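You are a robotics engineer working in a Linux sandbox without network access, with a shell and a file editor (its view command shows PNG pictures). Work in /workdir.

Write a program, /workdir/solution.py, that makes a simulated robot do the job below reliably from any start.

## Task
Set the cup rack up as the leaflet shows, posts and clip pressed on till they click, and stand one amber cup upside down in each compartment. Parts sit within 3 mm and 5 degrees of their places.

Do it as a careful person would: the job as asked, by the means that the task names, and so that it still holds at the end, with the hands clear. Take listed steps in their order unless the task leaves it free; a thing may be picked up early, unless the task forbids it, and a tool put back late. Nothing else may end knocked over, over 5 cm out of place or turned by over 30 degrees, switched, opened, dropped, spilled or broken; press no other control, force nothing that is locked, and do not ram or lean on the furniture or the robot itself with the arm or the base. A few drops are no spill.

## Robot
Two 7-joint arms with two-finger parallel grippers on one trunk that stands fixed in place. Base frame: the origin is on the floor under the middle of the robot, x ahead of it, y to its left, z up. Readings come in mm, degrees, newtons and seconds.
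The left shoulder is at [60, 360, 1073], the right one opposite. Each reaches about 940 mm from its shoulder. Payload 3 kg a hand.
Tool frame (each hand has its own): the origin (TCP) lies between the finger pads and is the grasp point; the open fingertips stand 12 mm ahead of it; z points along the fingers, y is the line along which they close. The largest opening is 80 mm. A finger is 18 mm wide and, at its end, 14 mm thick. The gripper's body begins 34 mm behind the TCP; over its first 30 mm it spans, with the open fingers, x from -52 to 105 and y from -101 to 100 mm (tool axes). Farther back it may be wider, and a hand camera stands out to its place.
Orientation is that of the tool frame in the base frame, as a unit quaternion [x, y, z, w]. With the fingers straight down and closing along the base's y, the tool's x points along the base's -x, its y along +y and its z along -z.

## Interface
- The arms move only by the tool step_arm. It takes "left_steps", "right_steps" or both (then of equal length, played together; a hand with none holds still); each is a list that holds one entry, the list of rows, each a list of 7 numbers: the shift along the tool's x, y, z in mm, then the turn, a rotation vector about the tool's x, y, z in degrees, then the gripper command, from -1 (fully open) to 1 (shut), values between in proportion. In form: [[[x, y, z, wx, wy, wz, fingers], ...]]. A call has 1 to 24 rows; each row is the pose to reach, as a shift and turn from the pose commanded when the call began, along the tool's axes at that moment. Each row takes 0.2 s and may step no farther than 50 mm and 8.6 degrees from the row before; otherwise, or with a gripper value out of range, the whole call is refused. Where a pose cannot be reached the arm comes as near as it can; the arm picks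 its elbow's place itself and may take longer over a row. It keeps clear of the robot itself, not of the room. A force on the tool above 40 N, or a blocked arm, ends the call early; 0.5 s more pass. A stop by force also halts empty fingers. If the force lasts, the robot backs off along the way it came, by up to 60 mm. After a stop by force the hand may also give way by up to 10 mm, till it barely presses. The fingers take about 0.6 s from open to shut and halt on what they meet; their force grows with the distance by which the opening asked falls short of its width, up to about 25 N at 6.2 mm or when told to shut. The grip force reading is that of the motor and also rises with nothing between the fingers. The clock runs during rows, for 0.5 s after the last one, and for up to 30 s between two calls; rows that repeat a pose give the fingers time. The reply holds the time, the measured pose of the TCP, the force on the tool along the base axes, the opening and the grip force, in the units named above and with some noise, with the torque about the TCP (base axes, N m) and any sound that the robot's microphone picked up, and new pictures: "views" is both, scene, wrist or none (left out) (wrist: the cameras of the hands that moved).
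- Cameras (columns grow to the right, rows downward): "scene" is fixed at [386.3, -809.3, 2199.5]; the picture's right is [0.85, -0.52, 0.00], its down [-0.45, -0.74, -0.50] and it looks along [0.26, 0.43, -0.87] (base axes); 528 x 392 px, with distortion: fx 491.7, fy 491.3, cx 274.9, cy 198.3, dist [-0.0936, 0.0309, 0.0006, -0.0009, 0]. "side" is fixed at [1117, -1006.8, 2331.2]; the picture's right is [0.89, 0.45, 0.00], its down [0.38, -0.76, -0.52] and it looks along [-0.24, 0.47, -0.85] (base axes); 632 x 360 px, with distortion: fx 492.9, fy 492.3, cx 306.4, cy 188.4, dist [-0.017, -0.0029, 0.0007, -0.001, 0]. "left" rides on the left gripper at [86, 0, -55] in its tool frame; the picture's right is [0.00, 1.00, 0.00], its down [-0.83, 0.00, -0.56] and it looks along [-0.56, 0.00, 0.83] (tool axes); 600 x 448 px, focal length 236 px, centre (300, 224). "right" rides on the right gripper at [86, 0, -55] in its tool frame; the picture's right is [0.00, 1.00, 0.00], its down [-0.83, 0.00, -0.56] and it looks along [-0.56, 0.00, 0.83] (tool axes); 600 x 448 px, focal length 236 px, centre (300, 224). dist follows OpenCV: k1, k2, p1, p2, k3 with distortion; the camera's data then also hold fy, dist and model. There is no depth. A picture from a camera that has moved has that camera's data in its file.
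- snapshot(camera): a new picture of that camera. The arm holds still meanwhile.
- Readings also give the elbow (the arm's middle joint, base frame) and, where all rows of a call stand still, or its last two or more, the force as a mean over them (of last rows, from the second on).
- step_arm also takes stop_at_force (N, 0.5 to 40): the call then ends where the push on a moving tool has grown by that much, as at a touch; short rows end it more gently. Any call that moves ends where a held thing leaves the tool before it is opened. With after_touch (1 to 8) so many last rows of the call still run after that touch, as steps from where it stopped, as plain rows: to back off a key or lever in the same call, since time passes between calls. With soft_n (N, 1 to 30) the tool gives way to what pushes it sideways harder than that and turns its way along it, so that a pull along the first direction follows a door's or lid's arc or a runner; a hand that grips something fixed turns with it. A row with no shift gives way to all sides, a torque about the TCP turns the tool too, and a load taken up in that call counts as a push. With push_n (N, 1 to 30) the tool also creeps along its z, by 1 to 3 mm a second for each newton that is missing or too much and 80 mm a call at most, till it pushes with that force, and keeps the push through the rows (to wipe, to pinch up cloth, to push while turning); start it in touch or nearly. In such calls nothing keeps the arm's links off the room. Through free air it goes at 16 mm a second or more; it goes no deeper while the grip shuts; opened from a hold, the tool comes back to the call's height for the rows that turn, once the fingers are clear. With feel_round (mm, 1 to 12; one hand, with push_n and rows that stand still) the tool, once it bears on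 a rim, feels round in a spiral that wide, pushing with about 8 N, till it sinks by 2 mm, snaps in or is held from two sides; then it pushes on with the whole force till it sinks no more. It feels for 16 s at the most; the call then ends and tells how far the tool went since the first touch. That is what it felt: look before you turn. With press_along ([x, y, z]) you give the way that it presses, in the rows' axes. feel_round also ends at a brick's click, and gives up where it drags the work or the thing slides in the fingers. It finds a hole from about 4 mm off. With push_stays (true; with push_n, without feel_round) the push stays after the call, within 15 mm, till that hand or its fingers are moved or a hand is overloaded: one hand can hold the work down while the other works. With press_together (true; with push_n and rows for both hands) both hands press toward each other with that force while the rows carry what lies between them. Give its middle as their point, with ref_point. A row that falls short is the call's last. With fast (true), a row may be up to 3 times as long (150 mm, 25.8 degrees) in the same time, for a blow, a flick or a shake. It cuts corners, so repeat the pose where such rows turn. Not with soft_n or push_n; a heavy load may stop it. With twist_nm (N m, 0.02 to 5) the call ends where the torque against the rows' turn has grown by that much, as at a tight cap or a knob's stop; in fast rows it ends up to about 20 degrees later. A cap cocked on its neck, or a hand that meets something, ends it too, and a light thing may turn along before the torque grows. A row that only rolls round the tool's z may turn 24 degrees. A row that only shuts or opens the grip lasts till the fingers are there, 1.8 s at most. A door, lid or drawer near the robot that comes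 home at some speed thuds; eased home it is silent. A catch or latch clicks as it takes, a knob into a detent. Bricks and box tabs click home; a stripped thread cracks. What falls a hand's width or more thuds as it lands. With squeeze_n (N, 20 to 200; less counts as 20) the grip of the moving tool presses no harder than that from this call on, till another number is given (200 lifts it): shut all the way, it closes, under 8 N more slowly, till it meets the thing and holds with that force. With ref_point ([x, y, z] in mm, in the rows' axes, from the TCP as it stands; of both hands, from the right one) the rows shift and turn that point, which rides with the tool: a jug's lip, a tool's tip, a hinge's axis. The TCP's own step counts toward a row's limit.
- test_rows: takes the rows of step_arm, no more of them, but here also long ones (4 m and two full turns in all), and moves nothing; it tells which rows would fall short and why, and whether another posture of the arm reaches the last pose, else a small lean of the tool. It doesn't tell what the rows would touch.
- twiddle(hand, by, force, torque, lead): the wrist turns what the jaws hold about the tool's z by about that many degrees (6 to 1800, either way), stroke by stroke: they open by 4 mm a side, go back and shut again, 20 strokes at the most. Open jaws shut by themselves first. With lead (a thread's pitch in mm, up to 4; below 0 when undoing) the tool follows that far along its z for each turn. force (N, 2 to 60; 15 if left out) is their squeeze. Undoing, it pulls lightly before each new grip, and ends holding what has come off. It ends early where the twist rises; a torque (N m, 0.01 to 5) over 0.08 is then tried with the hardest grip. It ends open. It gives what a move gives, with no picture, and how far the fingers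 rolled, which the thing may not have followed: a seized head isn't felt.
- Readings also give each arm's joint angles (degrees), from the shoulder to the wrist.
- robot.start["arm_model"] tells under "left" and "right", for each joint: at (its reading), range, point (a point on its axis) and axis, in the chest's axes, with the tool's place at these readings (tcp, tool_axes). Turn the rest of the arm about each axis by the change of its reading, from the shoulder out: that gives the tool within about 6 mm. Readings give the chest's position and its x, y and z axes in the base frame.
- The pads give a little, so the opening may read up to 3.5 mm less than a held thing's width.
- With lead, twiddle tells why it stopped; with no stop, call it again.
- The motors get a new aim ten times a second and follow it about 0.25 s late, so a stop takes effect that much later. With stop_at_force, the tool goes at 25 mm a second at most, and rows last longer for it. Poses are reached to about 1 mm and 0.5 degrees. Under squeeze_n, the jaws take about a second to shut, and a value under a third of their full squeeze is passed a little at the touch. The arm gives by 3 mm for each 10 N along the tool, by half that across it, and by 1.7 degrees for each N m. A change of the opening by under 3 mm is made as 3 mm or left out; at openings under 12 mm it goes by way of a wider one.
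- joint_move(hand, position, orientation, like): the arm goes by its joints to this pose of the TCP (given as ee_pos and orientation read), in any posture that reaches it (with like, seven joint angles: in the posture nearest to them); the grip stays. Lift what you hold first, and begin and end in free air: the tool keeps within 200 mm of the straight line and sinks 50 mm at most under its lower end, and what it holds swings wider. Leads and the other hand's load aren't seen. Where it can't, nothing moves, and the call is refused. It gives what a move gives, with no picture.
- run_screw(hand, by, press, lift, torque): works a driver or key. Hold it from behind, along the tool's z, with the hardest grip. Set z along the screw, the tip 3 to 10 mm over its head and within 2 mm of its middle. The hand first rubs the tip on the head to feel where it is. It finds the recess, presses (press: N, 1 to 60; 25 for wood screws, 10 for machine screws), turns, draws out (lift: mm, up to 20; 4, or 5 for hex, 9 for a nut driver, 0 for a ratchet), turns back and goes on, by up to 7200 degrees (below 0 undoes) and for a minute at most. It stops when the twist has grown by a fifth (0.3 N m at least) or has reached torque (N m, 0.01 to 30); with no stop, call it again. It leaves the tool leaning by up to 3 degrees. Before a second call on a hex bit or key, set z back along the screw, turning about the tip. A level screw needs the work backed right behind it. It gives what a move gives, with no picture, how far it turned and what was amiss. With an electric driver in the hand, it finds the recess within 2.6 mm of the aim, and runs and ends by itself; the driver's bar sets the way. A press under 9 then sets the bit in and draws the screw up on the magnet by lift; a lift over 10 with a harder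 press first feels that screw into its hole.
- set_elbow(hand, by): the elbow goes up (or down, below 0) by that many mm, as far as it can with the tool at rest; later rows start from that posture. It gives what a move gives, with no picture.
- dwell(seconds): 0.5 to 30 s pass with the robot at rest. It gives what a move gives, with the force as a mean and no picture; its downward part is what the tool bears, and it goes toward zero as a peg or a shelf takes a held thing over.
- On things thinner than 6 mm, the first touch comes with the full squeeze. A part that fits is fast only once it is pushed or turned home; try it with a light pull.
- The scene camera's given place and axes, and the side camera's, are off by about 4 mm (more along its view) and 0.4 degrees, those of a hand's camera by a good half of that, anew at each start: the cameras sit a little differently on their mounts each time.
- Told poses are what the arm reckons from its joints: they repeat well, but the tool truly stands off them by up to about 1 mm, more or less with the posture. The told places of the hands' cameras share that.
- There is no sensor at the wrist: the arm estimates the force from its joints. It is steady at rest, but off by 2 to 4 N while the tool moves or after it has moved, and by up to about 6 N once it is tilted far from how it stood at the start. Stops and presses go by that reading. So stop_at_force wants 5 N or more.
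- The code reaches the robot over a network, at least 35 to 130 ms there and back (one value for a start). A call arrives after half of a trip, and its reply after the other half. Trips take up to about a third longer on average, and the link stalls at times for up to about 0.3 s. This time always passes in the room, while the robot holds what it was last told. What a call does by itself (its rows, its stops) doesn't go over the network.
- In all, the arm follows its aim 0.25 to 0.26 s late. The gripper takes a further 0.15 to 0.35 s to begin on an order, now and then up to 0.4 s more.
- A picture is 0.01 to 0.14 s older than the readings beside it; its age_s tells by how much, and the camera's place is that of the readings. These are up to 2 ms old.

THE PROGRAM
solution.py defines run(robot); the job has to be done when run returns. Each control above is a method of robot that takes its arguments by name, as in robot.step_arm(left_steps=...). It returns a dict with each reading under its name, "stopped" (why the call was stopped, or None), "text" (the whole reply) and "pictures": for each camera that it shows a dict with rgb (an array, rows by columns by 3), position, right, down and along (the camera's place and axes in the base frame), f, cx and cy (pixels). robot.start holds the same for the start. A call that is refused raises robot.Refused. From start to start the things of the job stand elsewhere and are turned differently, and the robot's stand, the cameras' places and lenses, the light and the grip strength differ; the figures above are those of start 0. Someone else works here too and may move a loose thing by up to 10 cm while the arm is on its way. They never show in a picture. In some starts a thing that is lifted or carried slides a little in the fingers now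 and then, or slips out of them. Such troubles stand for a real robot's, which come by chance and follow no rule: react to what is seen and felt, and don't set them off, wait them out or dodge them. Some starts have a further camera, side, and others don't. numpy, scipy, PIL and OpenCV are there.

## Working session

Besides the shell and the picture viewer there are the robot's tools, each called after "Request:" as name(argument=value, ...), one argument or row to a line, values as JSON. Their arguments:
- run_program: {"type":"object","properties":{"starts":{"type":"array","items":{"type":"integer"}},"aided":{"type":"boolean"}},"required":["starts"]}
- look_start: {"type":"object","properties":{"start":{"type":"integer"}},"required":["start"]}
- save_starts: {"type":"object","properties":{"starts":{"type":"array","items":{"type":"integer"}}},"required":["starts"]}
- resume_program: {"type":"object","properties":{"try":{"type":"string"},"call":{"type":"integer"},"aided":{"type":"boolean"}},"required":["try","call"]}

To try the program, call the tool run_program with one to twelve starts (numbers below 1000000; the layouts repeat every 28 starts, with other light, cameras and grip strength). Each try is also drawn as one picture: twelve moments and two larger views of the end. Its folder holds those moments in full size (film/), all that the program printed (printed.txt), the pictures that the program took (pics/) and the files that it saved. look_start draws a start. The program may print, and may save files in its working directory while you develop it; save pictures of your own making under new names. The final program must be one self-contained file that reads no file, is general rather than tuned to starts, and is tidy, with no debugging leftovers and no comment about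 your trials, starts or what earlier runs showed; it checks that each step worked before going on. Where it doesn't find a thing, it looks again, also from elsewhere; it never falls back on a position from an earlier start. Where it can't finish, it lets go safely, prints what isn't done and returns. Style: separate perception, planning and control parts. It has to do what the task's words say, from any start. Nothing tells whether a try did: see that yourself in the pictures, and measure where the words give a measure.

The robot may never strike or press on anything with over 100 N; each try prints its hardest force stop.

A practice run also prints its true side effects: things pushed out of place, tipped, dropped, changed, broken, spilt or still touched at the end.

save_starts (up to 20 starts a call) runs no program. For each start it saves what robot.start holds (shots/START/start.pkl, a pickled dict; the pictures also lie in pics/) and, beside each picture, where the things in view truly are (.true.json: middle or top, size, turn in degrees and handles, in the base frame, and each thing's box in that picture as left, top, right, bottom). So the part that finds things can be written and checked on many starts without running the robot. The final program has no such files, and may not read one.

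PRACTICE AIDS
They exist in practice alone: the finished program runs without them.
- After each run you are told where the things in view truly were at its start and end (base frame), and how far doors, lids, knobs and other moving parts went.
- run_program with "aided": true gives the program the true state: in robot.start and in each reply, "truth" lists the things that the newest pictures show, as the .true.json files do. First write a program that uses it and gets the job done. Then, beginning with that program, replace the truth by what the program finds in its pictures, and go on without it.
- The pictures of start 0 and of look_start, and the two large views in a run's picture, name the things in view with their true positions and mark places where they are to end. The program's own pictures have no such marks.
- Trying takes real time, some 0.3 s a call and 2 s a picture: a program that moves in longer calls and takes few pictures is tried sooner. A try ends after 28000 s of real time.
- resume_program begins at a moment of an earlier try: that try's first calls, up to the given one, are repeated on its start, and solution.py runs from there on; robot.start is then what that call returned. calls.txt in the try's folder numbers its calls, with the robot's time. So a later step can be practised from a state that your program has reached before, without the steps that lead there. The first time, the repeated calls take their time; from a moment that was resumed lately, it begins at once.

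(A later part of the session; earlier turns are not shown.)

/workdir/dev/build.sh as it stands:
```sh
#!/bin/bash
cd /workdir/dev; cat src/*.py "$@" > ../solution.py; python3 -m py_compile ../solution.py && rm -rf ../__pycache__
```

```bash
cd /workdir/dev; cat src/10_geometry.py src/20_shapes.py src/25_world.py
```

```text
"""Sets the cup rack up as its leaflet shows and stands a cup in each compartment.

Lengths are in mm and angles in degrees. A pose is a 4 x 4 matrix.
"""
from collections import Counter
from contextlib import suppress
from dataclasses import dataclass, field, replace
from functools import cached_property, lru_cache, partial
from itertools import chain, islice, product

import cv2
import numpy as np
from scipy.ndimage import maximum_filter, maximum_filter1d
from scipy.spatial import cKDTree
from scipy.spatial.distance import cdist
from scipy.spatial.transform import Rotation

# ======================================================================================
# Geometry
# ======================================================================================

UP = np.array([0.0, 0.0, 1.0])


def pose(position=(0, 0, 0), rotation=None):
    result = np.eye(4)
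    result[:3, 3] = position
    if rotation is not None:
        result[:3, :3] = rotation
    return result


def shift(x=0.0, y=0.0, z=0.0):
    return pose((x, y, z))


def turn(x=0.0, y=0.0, z=0.0):
    """The turn by a rotation vector."""
    return pose(rotation=cv2.Rodrigues(np.radians([x, y, z]))[0])


def nudge(step):
    """The pose of six numbers: a shift and a rotation vector."""
    return shift(*step[:3]) @ turn(*step[3:6])


def as_step(motion):
    """The inverse of nudge."""
    return np.r_[motion[:3, 3], Rotation.from_matrix(motion[:3, :3]).as_rotvec(degrees=True)]


def inverse(motion):
    return np.linalg.inv(motion)


def apply(motion, points):
    return np.asarray(points, float) @ motion[:3, :3].T + motion[:3, 3]


def upright(x, y, z, yaw=0.0):
    return shift(x, y, z) @ turn(z=yaw)


def yaw_of(motion):
    return np.degrees(np.arctan2(motion[1, 0], motion[0, 0]))


def tilt_of(motion):
    """The angle between a pose's z axis and the vertical."""
    return np.degrees(np.arccos(np.clip(motion[2, 2], -1, 1)))


def unit(vectors):
    return vectors / np.maximum(np.linalg.norm(vectors, axis=-1, keepdims=True), 1e-9)


def apart(first, second):
    """The distance and the angle between two poses."""
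    step = as_step(inverse(first) @ second)
    return np.linalg.norm(step[:3]), np.linalg.norm(step[3:])


def between(first, second, share):
    return first @ nudge(share * as_step(inverse(first) @ second))


# A solid is convex: an array of planes (normal, offset) whose values are negative inside it.

def box(xs, ys, zs):
    planes = []
    for axis, span in zip(np.eye(3), (xs, ys, zs)):
        planes += [[*-axis, min(span)], [*axis, -max(span)]]
    return np.array(planes)


def frustum(r0, z0, r1, z1):
    slope = (r1 - r0) / (z1 - z0)
    sides = [[np.cos(a), np.sin(a), -slope, slope * z0 - r0] for a in np.radians(np.arange(0, 360, 22.5))]
    return np.array(sides + [[0, 0, -1, z0], [0, 0, 1, -z1]])


def first_hits(solids, eye, points, margin=0.0):
    """After what share of its way each ray from the eye to a point meets the solids, grown by a margin; else 1."""
    rays, shares = points - eye, np.ones(len(points))
    for planes in solids:
        height = planes[:, :3] @ eye + planes[:, 3] - margin
        rate = rays @ planes[:, :3].T
        rate[np.abs(rate) < 1e-9] = 1e-9
        crossing = -height / rate
        enter = np.where(rate < 0, crossing, 0).max(axis=1, initial=0)
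        leave = np.where(rate > 0, crossing, 1).min(axis=1)
        shares = np.where(enter < np.minimum(leave, shares), enter, shares)
    return shares


def hidden_by(solids, eye, points, margin=0.0):
    """Which points the solids, grown by a margin, hide from the eye."""
    return first_hits(solids, eye, points, margin) < 1 - 0.5 / np.linalg.norm(points - eye, axis=1)


def clearance(solids, points):
    """A lower bound of the distance from the points to the solids; negative where one is inside."""
    return min((points @ planes[:, :3].T + planes[:, 3]).max(axis=1).min() for planes in solids)


# An outline is an array of edge samples: a point, the direction of the edge there, and the
# direction toward its brighter side (zero where that depends on what lies behind).

def line(start, end, spacing=4.0, bright=(0, 0, 0)):
    start, end = np.array(start, float), np.array(end, float)
    count = max(1, round(np.linalg.norm(end - start) / spacing))
    shares = (np.arange(count)[:, None] + 0.5) / count
    return np.c_[start + shares * (end - start), np.tile([*unit(end - start), *bright], (count, 1))]


def polyline(corners, spacing=4.0, bright=(0, 0, 0)):
    return np.vstack([line(a, b, spacing, bright) for a, b in zip(corners, corners[1:])])


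def circle(radius, z, count, bright_outside=0):
    angles = np.linspace(0, 2 * np.pi, count, endpoint=False)
    outward = np.c_[np.cos(angles), np.sin(angles), np.zeros(count)]
    return np.c_[radius * outward + z * UP, np.cross(UP, outward), bright_outside * outward]


def moved(outline, x=0.0, y=0.0, z=0.0):
    return outline + np.r_[x, y, z, np.zeros(6)]


def mirrored(outline, *axes):
    """The outline with its mirror images across the given axes."""
    for axis in axes:
        flip = np.ones(9)
        flip[axis::3] = -1
        outline = np.vstack([outline, outline * flip])
    return outline


def flanks(r0, z0, r1, z1, eye, spacing=2.5):
    """The two lines along which the eye sees a frustum end."""
    slope = (r1 - r0) / (z1 - z0)
    cosine = (r0 + slope * (eye[2] - z0)) / max(np.hypot(eye[0], eye[1]), 1e-6)
    if abs(cosine) >= 1:
        return np.zeros((0, 9))
    angles = np.arctan2(eye[1], eye[0]) + np.array([-1, 1]) * np.arccos(cosine)
    return np.vstack([line((r0 * c, r0 * s, z0), (r1 * c, r1 * s, z1), spacing)
                      for c, s in zip(np.cos(angles), np.sin(angles))])


def lattice(xs, ys, zs):
    return np.array(list(product(xs, ys, zs)), float)


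# ======================================================================================
# Shapes of the kit and of the hands
#
# A thing's origin is the middle of its foot and z is up. The x axes of the rack and the
# tray point away from their fronts; dividers and the clip are long along y.
# ======================================================================================

RACK_HALF = (115.0, 135.0)
RACK_WALL, RACK_FLOOR, RACK_HEIGHT = 6.0, 6.0, 62.0
CELL = (218 / 3, 258 / 3)
SOCKET = (105.0, 125.0)
TRAY_HALF, TRAY_HEIGHT = (134.7, 140.0), 8.0
FORK_ROWS, FRONT_ROW, RINGS, RIB = (-38.0, 10.0, 58.0, 106.0), -100.0, (-38.0, 12.0, 62.0, 112.0), -102.0
DIVIDER_HEIGHT = 44.0
POST_PEG, POST_SHOULDER, POST_HEIGHT = 11.0, 55.0, 60.0
CLIP_HALF, CLIP_LEGS, CLIP_HEIGHT = 19.7, 18.0, 30.0
CUP_HEIGHT, CUP_TOP_RADIUS, MAT_HEIGHT = 92.0, 23.0, 10.0


@dataclass(eq=False)
class Shape:
    """What a thing looks like.

    `body` holds points that show the colour, `rounds` frustums and `windows` edges on the x faces.
    A glossy thing mirrors its surroundings along its outline.
    """
    name: str
    colour: str
    solids: list
    edges: np.ndarray
    body: np.ndarray = None
    rounds: tuple = ()
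    windows: np.ndarray = field(default_factory=lambda: np.zeros((0, 9)))
    width: float = 0.0
    height: float = 0.0
    glossy: bool = False

    def outline(self, eye):
        """The edges that an eye, given in the shape's frame, sees."""
        windows = self.windows[np.abs(unit(eye - self.windows[:, :3])[:, 0]) > 0.25]
        edges = np.vstack([self.edges, windows] + [flanks(*section, eye) for section in self.rounds])
        return edges[~hidden_by(self.solids, eye, edges[:, :3], -0.25 - 0.012 * self.width)]

    def middle_at(self, place):
        return apply(place, self.height / 2 * UP)

    @cached_property
    def skin(self):
        """Points spread over the surface."""
        rings = [circle(r, z, 16) for r0, z0, r1, z1 in self.rounds
                 for r, z in np.linspace((r0, z0), (r1, z1), 2 + int((z1 - z0) / 10))]
        return np.vstack([self.edges] + rings)[:, :3]


def rack_shape():
    (a, b), top = RACK_HALF, RACK_HEIGHT
    ia, ib = a - RACK_WALL, b - RACK_WALL
    quarter = [
        polyline([(a, 0, top), (a, b, top), (0, b, top)], 3),
        polyline([(ia, 0, top), (ia, b - 20, top), (a - 20, b - 20, top), (a - 20, ib, top), (0, ib, top)], 3,
                 bright=(1, 1, 0)),
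        moved(circle(5.6, top, 12, bright_outside=1), *SOCKET),
        line((a, b, 3), (a, b, top), 6),
    ]
    mesh_x, mesh_y = CELL[0] / 5, CELL[1] / 6
    for i, j, side in product(range(1, 8, 2), range(0, 9, 2), (-1, 1)):
        x, y = i * mesh_x, (j + 0.5) * mesh_y
        quarter.append([[x + side * (mesh_x / 2 - 2), y, RACK_FLOOR, 0, 1, 0, side, 0, 0],
                        [x, y + side * (mesh_y / 2 - 2), RACK_FLOOR, 1, 0, 0, 0, side, 0]])
    solids = [box((s * ia, s * a), (-b, b), (0, top)) for s in (-1, 1)]
    solids += [box((-a, a), (s * ib, s * b), (0, top)) for s in (-1, 1)]
    solids += [box((s * (a - 20), s * a), (t * (b - 20), t * b), (0, top)) for s in (-1, 1) for t in (-1, 1)]
    solids.append(box((-a, a), (-b, b), (0, RACK_FLOOR - 1)))
    rim = mirrored(moved(polyline([(a - 3, 20, top), (a - 3, b - 3, top), (0, b - 3, top)], 14), z=-12), 0, 1)
    return Shape("rack", "tan", solids, mirrored(np.vstack(quarter), 0, 1), rim[:, :3], height=top)


def tray_shape():
    """A plate with forks for the dividers, rings for the posts and a rib for the clip."""
    (a, b), top = TRAY_HALF, TRAY_HEIGHT
    edges = [mirrored(np.vstack([line((a, 0, top), (a, b - 14, top)), line((0, b, top), (a - 14, b, top))]), 0, 1)]
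    edges += [moved(circle(8, top + POST_PEG, 8), FRONT_ROW, y) for y in RINGS]
    edges += [moved(line((0, -23, 18), (0, 23, 18), 6), FRONT_ROW + x, RIB, top) for x in (-3, 3)]
    edges += [moved(mirrored(line((5, 88, 14), (5, 104, 14), 5), 0, 1), x, 0, top) for x in FORK_ROWS]
    rim = mirrored(polyline([(a - 6, 0, top), (a - 6, b - 6, top), (0, b - 6, top)], 14), 0, 1)
    return Shape("tray", "orange", [box((-a, a), (-b, b), (0, top))], np.vstack(edges), rim[:, :3], height=top)


def divider_shape(name, colour, half, cell, notches_up):
    top, notch = DIVIDER_HEIGHT, cell / 2
    profile = [(0, top), (notch - 4.8, top), (notch - 2.3, top - 4), (notch - 2.3, top / 2),
               (notch + 2.3, top / 2), (notch + 2.3, top - 4), (notch + 4.8, top), (half - 3, top),
               (half, top - 3), (half, 3), (half - 3, 0), (0, 0)]
    corners = [(2, y, z if notches_up else top - z) for y, z in profile]
    edges = [polyline(corners, 3)] + [line((0, y, z), (2, y, z)) for _, y, z in corners[1:-1]]
    angles = np.radians([0, 45, 90, 135, 180])
    arch = np.c_[np.zeros(5), 5.5 * np.cos(angles), 5.5 + 5.5 * np.sin(angles)]
    window = polyline([*arch, *-arch, arch[0]], 5)
    windows = [moved(window, 2, y, top / 2) for y in (19, cell - 19, cell, cell + 19)]
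    windows.append(moved(window[window[:, 1] > 0], 2, 0, top / 2))
    body = lattice([0], np.linspace(4 - half, half - 4, 20), (5, top - 5))
    return Shape(name, colour, [box((-2, 2), (-half, half), (0, top))], mirrored(np.vstack(edges), 0, 1), body,
                 windows=mirrored(np.vstack(windows), 0, 1), width=4.0, height=top)


def post_shape():
    rounds = ((4.7, 1.5, 4.7, POST_PEG), (8.8, POST_PEG, 8.8, POST_SHOULDER), (4.7, POST_SHOULDER, 4.7, POST_HEIGHT))
    edges = np.vstack([circle(8.8, POST_PEG, 24), circle(8.8, POST_SHOULDER, 24), circle(4.7, POST_HEIGHT, 14)])
    return Shape("post", "green", [frustum(*section) for section in rounds], edges,
                 lattice((-4, 4), (-4, 4), np.linspace(15, 50, 6)), rounds, width=18.0, height=POST_HEIGHT)


def clip_shape():
    side, slot, half, top = 6.5, 3.4, CLIP_HALF, CLIP_HEIGHT
    edges = np.vstack([polyline([(side, 0, 0), (side, half, 0), (side, half, top), (side, 0, top)], 2),
                       polyline([(0, half, CLIP_LEGS), (slot, half, CLIP_LEGS), (slot, half, 3)], 2),
                       line((0, half, top), (side, half, top), 1.5)])
    solids = [box((-side, side), (-half, half), (CLIP_LEGS, top))]
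    solids += [box((s * slot, s * side), (-half, half), (0, top)) for s in (-1, 1)]
    return Shape("clip", "red", solids, mirrored(edges, 0, 1),
                 lattice((-4.5, 4.5), np.linspace(-16, 16, 5), (6, 16, 26)), width=2 * side, height=top)


def cup_shape():
    wall = (27.9, 0.7, CUP_TOP_RADIUS, CUP_HEIGHT - 0.7)
    edges = np.vstack([circle(*wall[:2], 48), circle(*wall[2:], 56)])
    body = np.vstack([circle(17, z, 8) for z in (15, 40, 65, 88)])[:, :3]
    return Shape("cup", "amber", [frustum(*wall)], edges, body, (wall,), width=47.0, height=CUP_HEIGHT, glossy=True)


RACK, TRAY, POST, CLIP, CUP = rack_shape(), tray_shape(), post_shape(), clip_shape(), cup_shape()
LONG_DIVIDER = divider_shape("long divider", "grey", 128.0, CELL[1], notches_up=True)
SHORT_DIVIDER = divider_shape("short divider", "blue", 108.0, CELL[0], notches_up=False)
DIVIDERS, PUSH_FITS = (LONG_DIVIDER, SHORT_DIVIDER), (POST, CLIP)


@lru_cache(maxsize=64)
def hand_solids(gap, with_camera=True):
    """The hand in its tool frame."""
    half = gap / 2
    solids = [box((-12, 12), (-101, 101), (-46, -34)), box((-19, 19), (-101, 101), (-112, -44)),
              box((-53, -28), (-24, 24), (-82, -41)), frustum(48, -270, 48, -105)]
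    for s in (-1, 1):
        solids += [box((-9, 9), (s * half, s * (half + 14)), (-6, 12)),
                   box((-10, 10), (s * (half + 8), s * (half + 21)), (-16, -6)),
                   box((-11, 11), (s * (half + 11), s * (half + 27)), (-34, -15))]
    if with_camera:
        solids += [box((70, 112), (-15, 15), (-84, -46)), box((20, 80), (-10, 10), (-100, -66))]
    return solids


def pads_shape(gap):
    """The edges of the finger pads that a hand's own camera sees."""
    y = gap / 2
    edges = [line((5.6, y + 1, 11.4), (5.6, y + 8.5, 11.4), 0.8, (0, 0, 1)),
             line((8.75, y + 9.5, -5), (8.75, y + 9.5, 8), 1.2, (0, 1, 0)),
             line((-8.75, y + 0.1, -5.5), (-8.75, y + 0.1, 0), 1.0, (0, -1, 0)),
             line((-8.75, y + 1, -6.1), (-8.75, y + 7.5, -6.25), 0.8, (-1, 0, 0)),
             line((-7.5, y + 8.7, -6), (7.5, y + 8.7, -6), 1.5, (0, 1, 0))]
    return Shape("pads", "dark", [], mirrored(np.vstack(edges), 1))


# ======================================================================================
# What is known of the table
# ======================================================================================

TABLE_HEIGHT = 740.0
TABLE_EDGE = 585.0
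WORK_AREA = ((560.0, 1040.0), (-700.0, 500.0))


@dataclass(eq=False)
class Seat:
    """A place in the rack, given in the rack's frame."""
    name: str
    shape: Shape
    place: np.ndarray

    @property
    def depth(self):
        return RACK_HEIGHT - self.place[2, 3]

    def holds(self, own, slack=0.0):
        """Whether a part with this pose in the rack sits here. Slots and sockets guide dividers and posts."""
        error = inverse(nearest_like(self.shape, self.place, own)) @ own
        play = 2.2 if self.shape in (CUP, CLIP) else 4.0
        return np.hypot(*error[:2, 3]) < play + slack and abs(error[2, 3]) < 4 + slack and tilt_of(error) < 4 + slack


def leaflet_seats():
    """The places in the order of the leaflet's steps."""
    depths, sides = {1: "far", 0: "middle", -1: "near"}, {1: "left", 0: "middle", -1: "right"}
    seats = [Seat(f"{depths[i]} long divider", LONG_DIVIDER, upright(i * CELL[0] / 2, 0, RACK_FLOOR))
             for i in (1, -1)]
    seats += [Seat(f"{sides[j]} short divider", SHORT_DIVIDER, upright(0, j * CELL[1] / 2, RACK_FLOOR, 90))
              for j in (-1, 1)]
    seats += [Seat(f"{depths[i]} {sides[j]} post", POST, upright(i * SOCKET[0], j * SOCKET[1], RACK_HEIGHT - POST_PEG))
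              for i, j in ((1, -1), (1, 1), (-1, 1), (-1, -1))]
    seats.append(Seat("clip", CLIP, upright(RACK_WALL / 2 - RACK_HALF[0], 0, RACK_HEIGHT - CLIP_LEGS)))
    seats += [Seat(f"{depths[i]} {sides[j]} cup", CUP, upright(i * (CELL[0] + 0.4), j * (CELL[1] + 0.4), RACK_FLOOR))
              for i in (1, 0, -1) for j in (1, 0, -1)]
    return seats


def nearest_like(shape, goal, place):
    """Of the poses in which a shape looks as it does at the goal, the one nearest to a place."""
    spin = yaw_of(inverse(goal) @ place)
    return goal @ turn(z=spin if shape.rounds else 180 * round(spin / 180))


SEATS = leaflet_seats()
TRAY_STANDS = ([(LONG_DIVIDER, shift(x, 0, TRAY_HEIGHT)) for x in FORK_ROWS[:2]]
               + [(SHORT_DIVIDER, shift(x, 0, TRAY_HEIGHT)) for x in FORK_ROWS[2:]]
               + [(POST, shift(FRONT_ROW, y, TRAY_HEIGHT)) for y in RINGS]
               + [(CLIP, shift(FRONT_ROW, RIB, TRAY_HEIGHT))])


@dataclass(eq=False)
class Thing:
    """A thing whose pose `own` is given on its carrier (rack, tray or hand), or else in the base frame."""
    shape: Shape
    own: np.ndarray
    carrier: object = None
    seat: Seat = None
    clicked: bool = False

    @property
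    def pose(self):
        return self.own if self.carrier is None else self.carrier.pose @ self.own

    @property
    def middle(self):
        return self.shape.middle_at(self.pose)

    def put(self, place, carrier=None, seat=None):
        self.own = place if carrier is None else inverse(carrier.pose) @ place
        self.carrier, self.seat = carrier, seat

    def put_in_hand(self, place, hand):
        """The fingers bring what they shut on to their middle."""
        self.put(place, hand)
        self.own = shift(y=-self.shape.middle_at(self.own)[1]) @ self.own


@dataclass
class World:
    level: float = TABLE_HEIGHT
    rack: Thing = None
    tray: Thing = None
    parts: list = field(default_factory=list)
    failed_takes: list = field(default_factory=list)

    def things(self):
        return [thing for thing in (self.rack, self.tray, *self.parts) if thing]

    def load(self, carrier):
        return [part for part in self.parts if part.carrier is carrier]

    def members(self, carrier, without=()):
        return alone(carrier.shape) + [(part.shape, part.own) for part in self.load(carrier) if part not in without]

    def others(self, *without):
        return [(thing.shape, thing.pose) for thing in self.things() if thing not in without]

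    def loose(self, shape):
        return [part for part in self.parts if part.shape is shape and not part.seat]

    def open_seats(self):
        return [seat for seat in SEATS if not any(part.seat is seat for part in self.parts)]

    def missing(self):
        """The shapes of which fewer parts are known than the rack takes."""
        return list(Counter(seat.shape for seat in SEATS) - Counter(part.shape for part in self.parts))

    def goal(self, seat):
        return self.rack.pose @ seat.place

    def blocked(self, seat):
        """Whether a loose part lies in or over a seat."""
        loose = [part for part in self.load(self.rack) if not part.seat]
        skins = [apply(inverse(seat.place) @ part.own, part.shape.skin) for part in loose]
        return any(clearance(seat.shape.solids, skin * [1, 1, 0] + 20 * UP) < 0 for skin in skins)

    def rack_overhangs(self):
        return self.rack.pose[0, 3] - RACK_HALF[0] < TABLE_EDGE - 40

    def imagined(self, carrier, place):
        """The table as it would be with the rack or the tray elsewhere."""
        swap = {carrier: Thing(carrier.shape, place)}
        return replace(self, rack=swap.get(self.rack, self.rack), tray=swap.get(self.tray, self.tray),
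                       parts=[replace(part, carrier=swap.get(part.carrier, part.carrier)) for part in self.parts])

    def busy_sides(self):
        return {part.carrier.side for part in self.parts if part.carrier not in (None, self.rack, self.tray)}

    def floor_of(self, part):
        """How far down the fingers may go round a part; a cup is on or near its mat."""
        heights = {self.tray: TRAY_HEIGHT, self.rack: RACK_FLOOR}
        return self.level + heights.get(part.carrier, MAT_HEIGHT if part.shape is CUP else 0)

    def levelled(self, carrier):
        return upright(*carrier.pose[:2, 3], self.level, yaw_of(carrier.pose))

    def free_stands(self, shape):
        """The stands in the tray that no known part is in."""
        taken = [part.own for part in self.load(self.tray) if part.shape is shape]
        return [own for kind, own in TRAY_STANDS if kind is shape and all(apart(own, other)[0] > 20 for other in taken)]

    def carrier_under(self, point):
        return next((carrier for carrier, half in ((self.rack, RACK_HALF), (self.tray, TRAY_HALF))
                     if np.all(np.abs(apply(inverse(carrier.pose), point)[:2]) < half)), None)

    def settled(self, shape, place):
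        """The pose of a part, raised out of the table or the tray if it was seen a little too low."""
        skin = apply(place, shape.skin)
        on_tray = np.all(np.abs(apply(inverse(self.tray.pose), skin)[:, :2]) + 6 < TRAY_HALF, axis=1)
        floor = np.where(on_tray, max(self.level, self.tray.pose[2, 3]) + TRAY_HEIGHT, self.level)
        return shift(z=np.clip(np.max(floor - skin[:, 2]), 0, 4)) @ place

    def add(self, shape, place):
        """Takes note of a part, with the carrier that it stands on and the seat that it sits in."""
        part = Thing(shape, place)
        part.put(place, self.carrier_under(part.middle))
        if part.carrier is self.rack:
            part.seat = next((seat for seat in self.open_seats() if seat.shape is shape and seat.holds(part.own)), None)
        self.parts.append(part)
```

```bash
cd /workdir/dev; ./build.sh; tail -30 ../solution.py; (OMP_NUM_THREADS=1 timeout 500 python3 mock.py 0 2>&1 | tail -15)
```

```text
        if not seats and not self.inspected:
            yield "the last check of the cups", self.inspect
        yield from self.sliding_back(world.rack)

    def attempt(self, words, action):
        self.tries[words] += 1
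        try:
            action()
        except Trouble as trouble:
            print(f"{words}: {trouble}")
            self.setbacks[words] += 1
            return False
        return True

    def recover(self, words):
        self.worker.back_off()
        if self.world.tray:
            self.worker.review(otherwise=self.setbacks[words] in (3, 5))

    def work(self):
        while step := next((step for step in self.steps() if self.worth_trying(step[0])), None):
            if not self.attempt(*step):
                any(self.attempt("looking again", partial(self.recover, step[0])) for _ in SWINGS)
        any(self.attempt("withdrawing the hands", self.worker.withdraw) for _ in range(MOST_SETBACKS))
        left = dict.fromkeys([words for words, _ in self.steps()] + [seat.name for seat in self.world.open_seats()])
        print("Not done: " + "; ".join(left) if left else "The rack is set up and filled.")


def run(robot):
    Job(robot).work()
The rack is set up and filled.
0 t 508 201 100 spare 16.2  cpu 8 R1 L-1 R12 L1 L9 L7 L8 R2 L5 L0 L3 L1 R2 R1 R1 R1 R1 R1 R4 R4 R4
```

```bash
cd /workdir/dev; cat src/70_arms.py src/80_skills.py
```

```text
# ======================================================================================
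# Control: the arms
# ======================================================================================

MAX_ROWS = 24
EASY_POSTURE, MOST_TWISTS = [0, 20, 0, 100, 0, 60, 0], (100, 125, 150)


class Trouble(Exception):
    """A step did not go as planned."""


class Arm:
    """One arm with its hand and camera, and their newest readings. `pose` is that of the tool."""

    def __init__(self, arms, side):
        self.arms, self.side = arms, side
        self.mount, self.gains = np.eye(4), np.ones(3)
        self.read(arms.robot.start)
        self.opening, self.held_width = self.gap, None

    def read(self, reply):
        rotation = Rotation.from_quat(reply[f"{self.side}_orientation"]).as_matrix()
        self.pose = pose(reply[f"{self.side}_ee_pos"], rotation)
        self.gap = reply[f"{self.side}_finger_gap"]
        self.force = np.array(reply[f"{self.side}_wrist_force"])
        self.wound = bool(np.any(np.abs(reply[f"{self.side}_joint angles"][0:6:2]) > MOST_TWISTS))

    @property
    def other(self):
        return self.arms[OTHER[self.side]]

    def play(self, path, **options):
        """Runs through up to MAX_ROWS tool poses. Returns why it stopped early, or None."""
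        fingers = float(np.clip(1 - 2 * self.opening / WIDE_OPEN, -1, 1))
        rows = [[*as_step(inverse(self.pose) @ tool).tolist(), fingers] for tool in path]
        stopped = self.arms.call("step_arm", **{f"{self.side}_steps": [rows]}, **options)["stopped"]
        for arm in self.arms.values():
            if arm.held_width and (arm.gap < arm.held_width - 2 or arm is self and "left the tool" in (stopped or "")):
                arm.held_width = None
                raise Trouble(f"the load slipped in the {arm.side} hand")
        return stopped

    def rows(self, waypoints, pace):
        """Tool poses at most `pace` apart that ease from waypoint to waypoint, in pieces of one call each."""
        path = []
        for first, second in zip([self.pose, *waypoints], waypoints):
            distance, angle = apart(first, second)
            ease_in = [] if path else [0.4]
            speeds = ease_in + [1.0] * int(np.ceil(max(distance / pace, angle / 7.5) - sum(ease_in) - 0.4)) + [0.4]
            path += [between(first, second, share) for share in np.cumsum(speeds) / sum(speeds)]
        return np.array_split(np.array(path), -(-len(path) // MAX_ROWS))

    def move(self, *waypoints, pace=30.0, **options):
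        """Goes straight from waypoint to waypoint, expecting nothing in the way."""
        for piece in self.rows(waypoints, pace):
            stopped = self.play(piece, **options)
            distance, angle = apart(self.pose, piece[-1])
            if stopped or distance > 15 or angle > 5:
                raise Trouble(stopped or f"the {self.side} arm fell short")

    def rise(self, height, **options):
        self.move(shift(z=height) @ self.pose, **options)

    def feel(self, *waypoints, force=8.0, pace=5.0):
        """Goes slowly through the waypoints till it touches. Returns how far above the last one it ends."""
        for piece in self.rows(waypoints, pace):
            if self.play(piece, stop_at_force=force):
                break
        return self.pose[2, 3] - waypoints[-1][2, 3]

    def change_posture(self, tool):
        self.arms.call("joint_move", hand=self.side, position=tool[:3, 3].tolist(), like=EASY_POSTURE,
                       orientation=Rotation.from_matrix(tool[:3, :3]).as_quat().tolist())

    def open(self, opening):
        self.opening, self.held_width = min(opening, WIDE_OPEN), None
        self.play([self.pose] * 3)

    def grip(self, width, may_turn=False):
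        """Shuts the fingers on a thing of a known width, which may be less if it turns between them."""
        self.open(0.0)
        if not max(0 if may_turn else width - 4, 1.5) < self.gap < width + 3:
            raise Trouble(f"the fingers shut to {self.gap:.0f} mm instead of {width:.0f} mm")
        self.held_width = self.gap

    def look(self):
        picture = self.arms.robot.snapshot(camera=self.side)["pictures"][self.side]
        hands = {arm.side: (arm.pose, arm.gap) for arm in self.arms.values()}
        return View(picture, self.side, hands, self.mount, self.gains)


class Arms(dict):
    """Both arms by their sides, and the number of clicks heard so far."""

    def __init__(self, robot):
        self.robot, self.clicks = robot, 0
        super().__init__({side: Arm(self, side) for side in SHOULDERS})

    def from_above(self):
        return sorted(self.values(), key=lambda arm: -arm.pose[2, 3])

    def call(self, control, **arguments):
        try:
            reply = getattr(self.robot, control)(**arguments)
        except self.robot.Refused as refusal:
            raise Trouble(str(refusal)) from refusal
        for arm in self.values():
            arm.read(reply)
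        self.clicks += any(sound in str(reply.get("heard")) for sound in ("snap", "click"))
        return reply


# ======================================================================================
# Control: skills
# ======================================================================================

LOOKOUTS = {name: np.array([790.0, y, TABLE_HEIGHT + 30])
            for name, y in (("left", 200), ("middle", -100), ("right", -400))}
SWINGS = ((-30, 30), (-10, 45), (-45, 10))
PROBES = ((0, 0), (0, 0), (1.3, 0), (-1.3, 0), (0, 1.3), (0, -1.3), (0, 0))
SAFE_HEIGHT = 165.0


class Worker:
    """The robot at the table, with what it knows of the things there."""

    def __init__(self, robot):
        self.arms, self.world = Arms(robot), World()
        self.setbacks, self.taken_at, self.laid_at = 0, None, {}

    @property
    def holder(self):
        return next((arm for arm in self.arms.values() if self.world.load(arm)), None)

    # Moving about

    def route(self, arm, goal):
        load = self.world.load(arm)
        moving = [hand_corners(max(arm.gap, arm.opening))] + [apply(part.own, part.shape.skin[::4]) for part in load]
        obstacles = obstacle_points(self.world.others(*load))
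        return plan_route(arm.side, arm.pose, goal, np.vstack(moving), obstacles, self.world.level)

    def park(self, arm):
        arm.move(*self.route(arm, parked(arm.side)), pace=40)

    def clear_way(self, arm, route):
        """Parks the other hand if it is in the way of a route."""
        if not arms_clear(arm.side, stations(arm.pose, route, 50), arm.other.pose):
            if arm.other.held_width:
                raise Trouble("the arms are in each other's way")
            self.park(arm.other)

    def unwind(self, arm):
        """Brings an arm whose joints near their ends back to an easy posture, high over the table."""
        high = shift(670, 280 * OUTWARD[arm.side], 1060) @ pointing(0)
        self.park(arm.other)
        with suppress(Trouble):
            arm.move(*self.route(arm, high))
        if arm.pose[2, 3] > self.world.level + 240:
            arm.change_posture(high)

    def go(self, arm, goal):
        """Takes a hand to a pose over everything on the table."""
        if arm.wound and not self.holder:
            with suppress(Trouble):
                self.unwind(arm)
        route = self.route(arm, goal)
        self.clear_way(arm, route)
        arm.move(*route, pace=24 if arm.held_width else 40)

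    def look_from(self, arm, tool):
        self.stand_by(arm, tool)
        return arm.look()

    def stand_by(self, arm, tool):
        """Takes a hand to a pose with its fingers, if they are empty, out of its camera's way."""
        opening = arm.opening if arm.held_width else WIDE_OPEN
        if max(apart(arm.pose, tool)) > 3 or opening != arm.opening:
            arm.opening = opening
            self.go(arm, tool)

    # Finding things

    def overviews(self, arm, near):
        tools = plan_overviews(arm.side, near, self.world.level, SWINGS[self.setbacks % len(SWINGS)])
        if not tools:
            raise Trouble(f"the {arm.side} hand gets no view")
        return [self.look_from(arm, tool) for tool in tools]

    def calibrate(self, arm, near):
        """Finds the rack with one hand's camera, and from it that camera's errors."""
        views = self.overviews(arm, near)
        mount, gains = shift_of_mount(views) @ arm.mount, white_gains(views[0], self.world.level)
        for view in views:
            view.correct(mount, gains)
        rack, fit = find_level_thing(views, alone(RACK), self.world.level)
        if not confirmed(views, RACK, rack, fit, ()):
            raise Trouble("the rack is not in sight")
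        error, rack = calibrate_mount(views, upright(*rack[:3, 3], yaw_of(rack)))
        arm.mount, arm.gains = error @ mount, gains
        return rack

    def survey(self):
        """Finds the rack, the cups, and the tray with the parts in its stands."""
        world, left, right = self.world, self.arms["left"], self.arms["right"]
        world.rack, world.parts = None, []
        rack = self.calibrate(right, LOOKOUTS["middle"])
        cup_views = self.overviews(right, LOOKOUTS["right"])
        again = self.calibrate(left, rack[:3, 3] + 30 * UP)
        world.level, world.rack = (rack[2, 3] + again[2, 3]) / 2, Thing(RACK, again)
        views = self.overviews(left, LOOKOUTS["left"])
        tray, fit = find_level_thing(views, alone(TRAY) + TRAY_STANDS, world.level, world.others())
        if not confirmed(views, TRAY, tray, fit, world.others()):
            raise Trouble("the tray is not in sight")
        world.tray = Thing(TRAY, tray)
        world.parts += [Thing(shape, own, world.tray) for shape, own in TRAY_STANDS]
        find_standing_parts(world, cup_views, CUP)

    def review_carrier(self, arm, carrier):
        views = self.overviews(arm, carrier.pose[:3, 3] + 30 * UP)
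        if not find_carrier(self.world, views, carrier):
            raise Trouble(f"the {carrier.shape.name} is not in sight")
        return views

    def review(self, otherwise):
        """Looks over the table anew; with a part in the hand, only at the rack.

        A missing part may be found standing from afar. A divider, which can lie along its stand, counts as found
        only after both hands have looked at it from near. With `otherwise`, it is the other way round.
        """
        world, left, right = self.world, self.arms["left"], self.arms["right"]
        if self.holder:
            self.review_carrier(self.holder, world.rack)
            return
        all_views = []
        for arm, carrier in ((right, world.rack), (left, world.tray), (right, None)):
            views = self.review_carrier(arm, carrier) if carrier else self.overviews(arm, LOOKOUTS["right"])
            forget_missing(world, views)
            for shape in world.missing():
                if (shape in DIVIDERS) == otherwise:
                    find_standing_parts(world, views, shape)
            all_views += views
        for shape in world.missing():
            while shape in world.missing() and self.seek(shape, all_views):
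                pass

    def seek(self, shape, views):
        """Looks closely where a part was put down, and where the views hint at it. Returns whether it is found."""
        world = self.world
        for hint in self.laid_at.pop(shape, []) + StraySearch(views, shape, world.level, world.others()).hints():
            near = shape.middle_at(hint)
            close = [self.look_from(arm, tool) for arm in self.arms.values()
                     for tool in plan_close_views(arm.side, near, world.level, SWINGS[self.setbacks % len(SWINGS)])]
            align_views(world, close, near)
            place = StraySearch(close, shape, world.level, world.others()).find(hint)
            if place is not None:
                world.add(shape, world.settled(shape, place))
                return True
        return False

    def back_off(self):
        """After a setback: raises the hands, with the fingers off everything but a part that they still hold."""
        self.setbacks += 1
        for arm in self.arms.values():
            load = self.world.load(arm)
            if load:
                arm.open(0.0)
            if load and arm.gap > 1.5:
                arm.held_width = arm.gap
            elif not arm.opening:
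                self.world.parts = [part for part in self.world.parts if part not in load]
                arm.open(arm.gap + 12)
        for arm in self.arms.from_above():
            height = self.world.level + SAFE_HEIGHT - arm.pose[2, 3]
            if height > 5:
                self.clear_way(arm, [shift(z=height) @ arm.pose])
                arm.rise(height, pace=12)

    def withdraw(self):
        self.back_off()
        for arm in self.arms.from_above():
            if not arm.held_width:
                self.park(arm)

    # Taking

    def lower_fingers(self, arm, tool, further=0.0):
        if arm.feel(backed_off(tool, 28), backed_off(tool, -further)) > further + 3:
            raise Trouble("the fingers met something on their way down")

    def take(self, transfer):
        """Shuts the fingers on a thing, after a last look from just above it."""
        arm, thing = self.arms[transfer.side], transfer.thing
        grasp = inverse(thing.pose) @ transfer.take
        arm.opening = transfer.grasp.opening
        self.clear_way(arm, [shift(z=80) @ transfer.take, shift(z=80) @ transfer.leave, transfer.leave])
        self.go(arm, backed_off(transfer.take, 50))
        if not track_before_taking(self.world, [arm.look()], thing):
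            raise Trouble(f"the {thing.shape.name} is not where it was")
        self.lower_fingers(arm, thing.pose @ grasp, further=overreach(thing))
        arm.grip(transfer.grasp.width, may_turn=lies_aslant(thing))
        return arm

    def drag(self, arm, carrier, goal):
        """Slides the rack or the tray, which the hand has taken, over the table."""
        arm.move(goal @ inverse(self.world.levelled(carrier)) @ arm.pose, pace=8)
        carrier.put(goal)
        self.release(arm)
        if not track_carrier(self.world, [arm.look()], carrier):
            raise Trouble(f"the {carrier.shape.name} did not follow the hand")

    def push(self, carrier, target):
        plan = plan_push(self.world, carrier, target)
        if not plan:
            raise Trouble(f"there is no room to push the {carrier.shape.name}")
        arm, planned_for = self.arms[plan[0]], carrier.pose
        self.clear_way(arm, [*plan[1:], shift(z=90) @ plan[-1]])
        if not track_carrier(self.world, [self.look_from(arm, shift(z=70) @ plan[1])], carrier):
            raise Trouble(f"the {carrier.shape.name} is not where it was")
        before, touch, after = (shift(*(carrier.pose - planned_for)[:2, 3]) @ tool for tool in plan[1:])
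        self.lower_fingers(arm, before)
        arm.feel(after, force=25)
        carrier.put(shift(*(arm.pose - touch)[:2, 3]) @ carrier.pose)
        back = before @ inverse(touch) @ arm.pose
        arm.move(back, shift(z=90) @ back, pace=15)
        if not track_carrier(self.world, [arm.look()], carrier):
            raise Trouble(f"the {carrier.shape.name} did not follow the hand")

    def lift_aslant(self, arm, divider, own):
        """A divider that lies aslant may stand up as the fingers shut, or as they lift it. Returns its pose."""
        if arm.gap < DIVIDER_HEIGHT / 2:
            return stood_up(divider, self.world.floor_of(divider) + DIVIDER_HEIGHT / 2)
        width, arm.held_width = arm.gap, None
        for _ in range(2):
            arm.play([shift(z=height) @ arm.pose for height in (3, 7, 11, 15, 20)])
        standing = arm.gap < DIVIDER_HEIGHT / 2
        arm.grip(divider.shape.width if standing else width)
        return stood_up(divider, arm.pose[2, 3] - 17) if standing else arm.pose @ own

    def make_room(self, carrier, place):
        if place[0, 3] > carrier.pose[0, 3]:
            self.push(carrier, place[:3, 3])
        elif transfer := plan_drag(self.world, carrier, place):
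            self.drag(self.take(transfer), carrier, place)

    def fetch(self, seats):
        """Picks up a part for one of some like seats. If need be, the rack or the tray is slid for that."""
        world, shape = self.world, seats[0].shape
        transfer = plan_fetch(world, seats)
        if not transfer and (aside := plan_making_room(world, seats)):
            self.make_room(*aside)
            transfer = plan_fetch(world, seats)
        if not transfer:
            raise Trouble(f"no {shape.name} is in sight and within reach")
        part = transfer.thing
        try:
            arm = self.take(transfer)
            place = arm.pose @ turn(*transfer.grasp.skew) @ inverse(arm.pose) @ part.pose
            if lies_aslant(part) and transfer.grasp.width > DIVIDER_HEIGHT / 2:
                place = self.lift_aslant(arm, part, inverse(arm.pose) @ place)
        except Trouble:
            world.parts.remove(part)
            world.failed_takes.append(transfer.take)
            raise
        self.taken_at = arm.pose if tilt_of(part.pose) < 6 else None
        part.put_in_hand(place, arm)
        arm.rise(25, pace=6)

    def hand_over(self, handover):
        """Passes the held part to the other hand, unless a look shows that it lies otherwise than planned."""
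        giver, taker = self.holder, self.holder.other
        part, = self.world.load(giver)
        taker.opening = handover.grasp.opening
        self.park(taker)
        self.go(giver, handover.give)
        taker.move(*self.route(taker, handover.take @ shift(z=-150)), handover.take @ shift(z=-60))
        planned_for = part.pose
        try:
            seen = track_passed(self.world, [giver.look(), taker.look()], part)
            if seen and apart(part.pose, planned_for)[1] < 12:
                tool = part.pose @ handover.grasp.tool
                if taker.feel(tool @ shift(z=-35), tool) > 3:
                    raise Trouble("the fingers met something on their way to the other hand")
                taker.grip(handover.grasp.width)
                part.put_in_hand(part.pose, taker)
                self.taken_at = None
        finally:
            free = part.carrier.other
            free.open(max(free.opening, free.gap + 12))
            free.move(free.pose @ shift(z=-40), free.pose @ shift(z=-130), pace=15)
            self.park(free)
        if not seen:
            self.put_down()
            raise Trouble(f"the {part.shape.name} is not seen in the hand")

    def release(self, arm):
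        arm.open(arm.gap + 11)
        arm.move(backed_off(arm.pose, 60), pace=15)

    def put_down(self):
        """Sets the held part down where its hand took it, or else on a free spot."""
        arm = self.holder
        part, = self.world.load(arm)
        tool = plan_laying_down(self.world, arm.side, part) if self.taken_at is None else self.taken_at
        self.go(arm, shift(z=40) @ tool)
        arm.feel(shift(z=-4) @ tool)
        self.world.parts.remove(part)
        self.laid_at[part.shape] = [part.pose]
        self.release(arm)

    # Seating

    def both_views(self, arm):
        views = [arm.look(), arm.other.look()]
        if not track_together(self.world, *views, self.world.rack):
            raise Trouble("the rack is not where it was")
        return views

    def insert(self, arm, part, seat):
        """Lines the held part up over its seat, as both cameras see it, and lowers it in, if need be a little aside."""
        overrun, slack, misses = 4.0, seat.depth / 2 if part.shape in PUSH_FITS else 3.5, 0
        for _ in PROBES:
            if not track_held(self.world, self.both_views(arm), part):
                self.put_down()
                raise Trouble(f"the {part.shape.name} is not seen in the hand")
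            goal = self.world.goal(seat) @ shift(*PROBES[misses])
            tool = nearest_like(part.shape, goal, part.pose) @ inverse(part.own)
            entry = shift(z=seat.depth) @ tool
            distance, angle = apart(arm.pose, shift(z=10) @ entry)
            if distance > 5 or angle > 3:
                arm.move(shift(z=20) @ entry, shift(z=10) @ entry, pace=6)
            elif arm.feel(shift(z=14) @ entry, entry, shift(z=-overrun) @ tool) < overrun + slack:
                return
            else:
                arm.rise(entry[2, 3] + 10 - arm.pose[2, 3], pace=6)
                misses += 1
        raise Trouble(f"the {part.shape.name} does not go in")

    def press(self, arm, clicks):
        """Presses straight down, harder and harder, till a new click is heard, and eases off again."""
        start, ordered = arm.pose[2, 3], 0.0
        while self.arms.clicks == clicks and arm.force[2] < 31 and start - arm.pose[2, 3] < 10 and ordered < 30:
            step = 6.0 if arm.force[2] < 12 else 2.5
            if arm.play([shift(z=-step * share) @ arm.pose for share in (0.3, 0.6, 1, 1)]):
                return
            ordered += step
        if ordered:
            arm.play([shift(z=ordered - (start - arm.pose[2, 3])) @ arm.pose] * 3)

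    def press_home(self, part):
        """Presses with the fingertips on a part that sits in its place but has not clicked."""
        plan = plan_press(self.world, part)
        if not plan:
            raise Trouble(f"there is no room to press the {part.shape.name}")
        arm, touch = self.arms[plan[0]], inverse(part.pose) @ plan[1]
        arm.opening, clicks = 0.0, self.arms.clicks
        self.go(arm, shift(z=45) @ part.pose @ touch)
        if not track_carrier(self.world, [arm.look()], self.world.rack):
            raise Trouble("the rack is not where it was")
        arm.feel(shift(z=15) @ part.pose @ touch, shift(z=-6) @ part.pose @ touch)
        self.press(arm, clicks)
        arm.rise(60, pace=15)
        part.clicked = self.arms.clicks > clicks
        if not part.clicked:
            raise Trouble("none was heard")

    def let_go(self, arm, part, seat):
        """Leaves a part in its seat. Returns whether it is seen afterwards."""
        part.put(nearest_like(part.shape, self.world.goal(seat), part.pose), self.world.rack, seat)
        self.release(arm)
        return track_seated(self.world, self.both_views(arm), part)

    def centre(self, arm, cup, grasp):
        """Takes a cup again and moves it to the middle of its compartment."""
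        way = (self.world.goal(cup.seat) - cup.pose)[:2, 3]
        self.lower_fingers(arm, cup.pose @ grasp)
        arm.grip(cup.shape.width)
        arm.feel(shift(z=3) @ arm.pose, shift(*way, 3) @ arm.pose, shift(*way, -1) @ arm.pose, pace=2)

    def fill(self, seat, tool):
        """Brings the held part to its seat and checks that it sits there."""
        world, arm, watcher = self.world, self.holder, self.holder.other
        part, = world.load(arm)
        self.go(arm, shift(z=seat.depth + 10) @ tool)
        self.stand_by(watcher, plan_watch(world, watcher.side, watcher.pose, arm.pose, arm.gap, part.shape, part.pose))
        clicks = self.arms.clicks
        self.insert(arm, part, seat)
        if part.shape in PUSH_FITS:
            self.press(arm, clicks)
        part.clicked = part.shape in PUSH_FITS and self.arms.clicks > clicks
        grasp = inverse(part.own)
        seen = self.let_go(arm, part, seat)
        if seen and part.shape is CUP and seat.holds(part.own, slack=3) and not seat.holds(part.own, slack=-0.5):
            self.centre(arm, part, grasp)
            seen = self.let_go(arm, part, seat)
        if part.clicked:
            part.own = seat.place
        elif not (seen and seat.holds(part.own)):
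            part.seat = None
            raise Trouble(f"the {part.shape.name} does not sit right")

    def inspect(self):
        """Checks from both sides that the cups still stand in the middles of their compartments."""
        world = self.world
        doubtful = [part for part in world.load(world.rack) if part.shape is CUP and part.seat]
        for arm in self.arms.values():
            if doubtful:
                views = self.review_carrier(arm, world.rack)
                doubtful = [cup for cup in doubtful
                            if not (track_resting(world, views, cup) and cup.seat.holds(cup.own, slack=0.6))]
        for cup in doubtful:
            cup.seat = None
```

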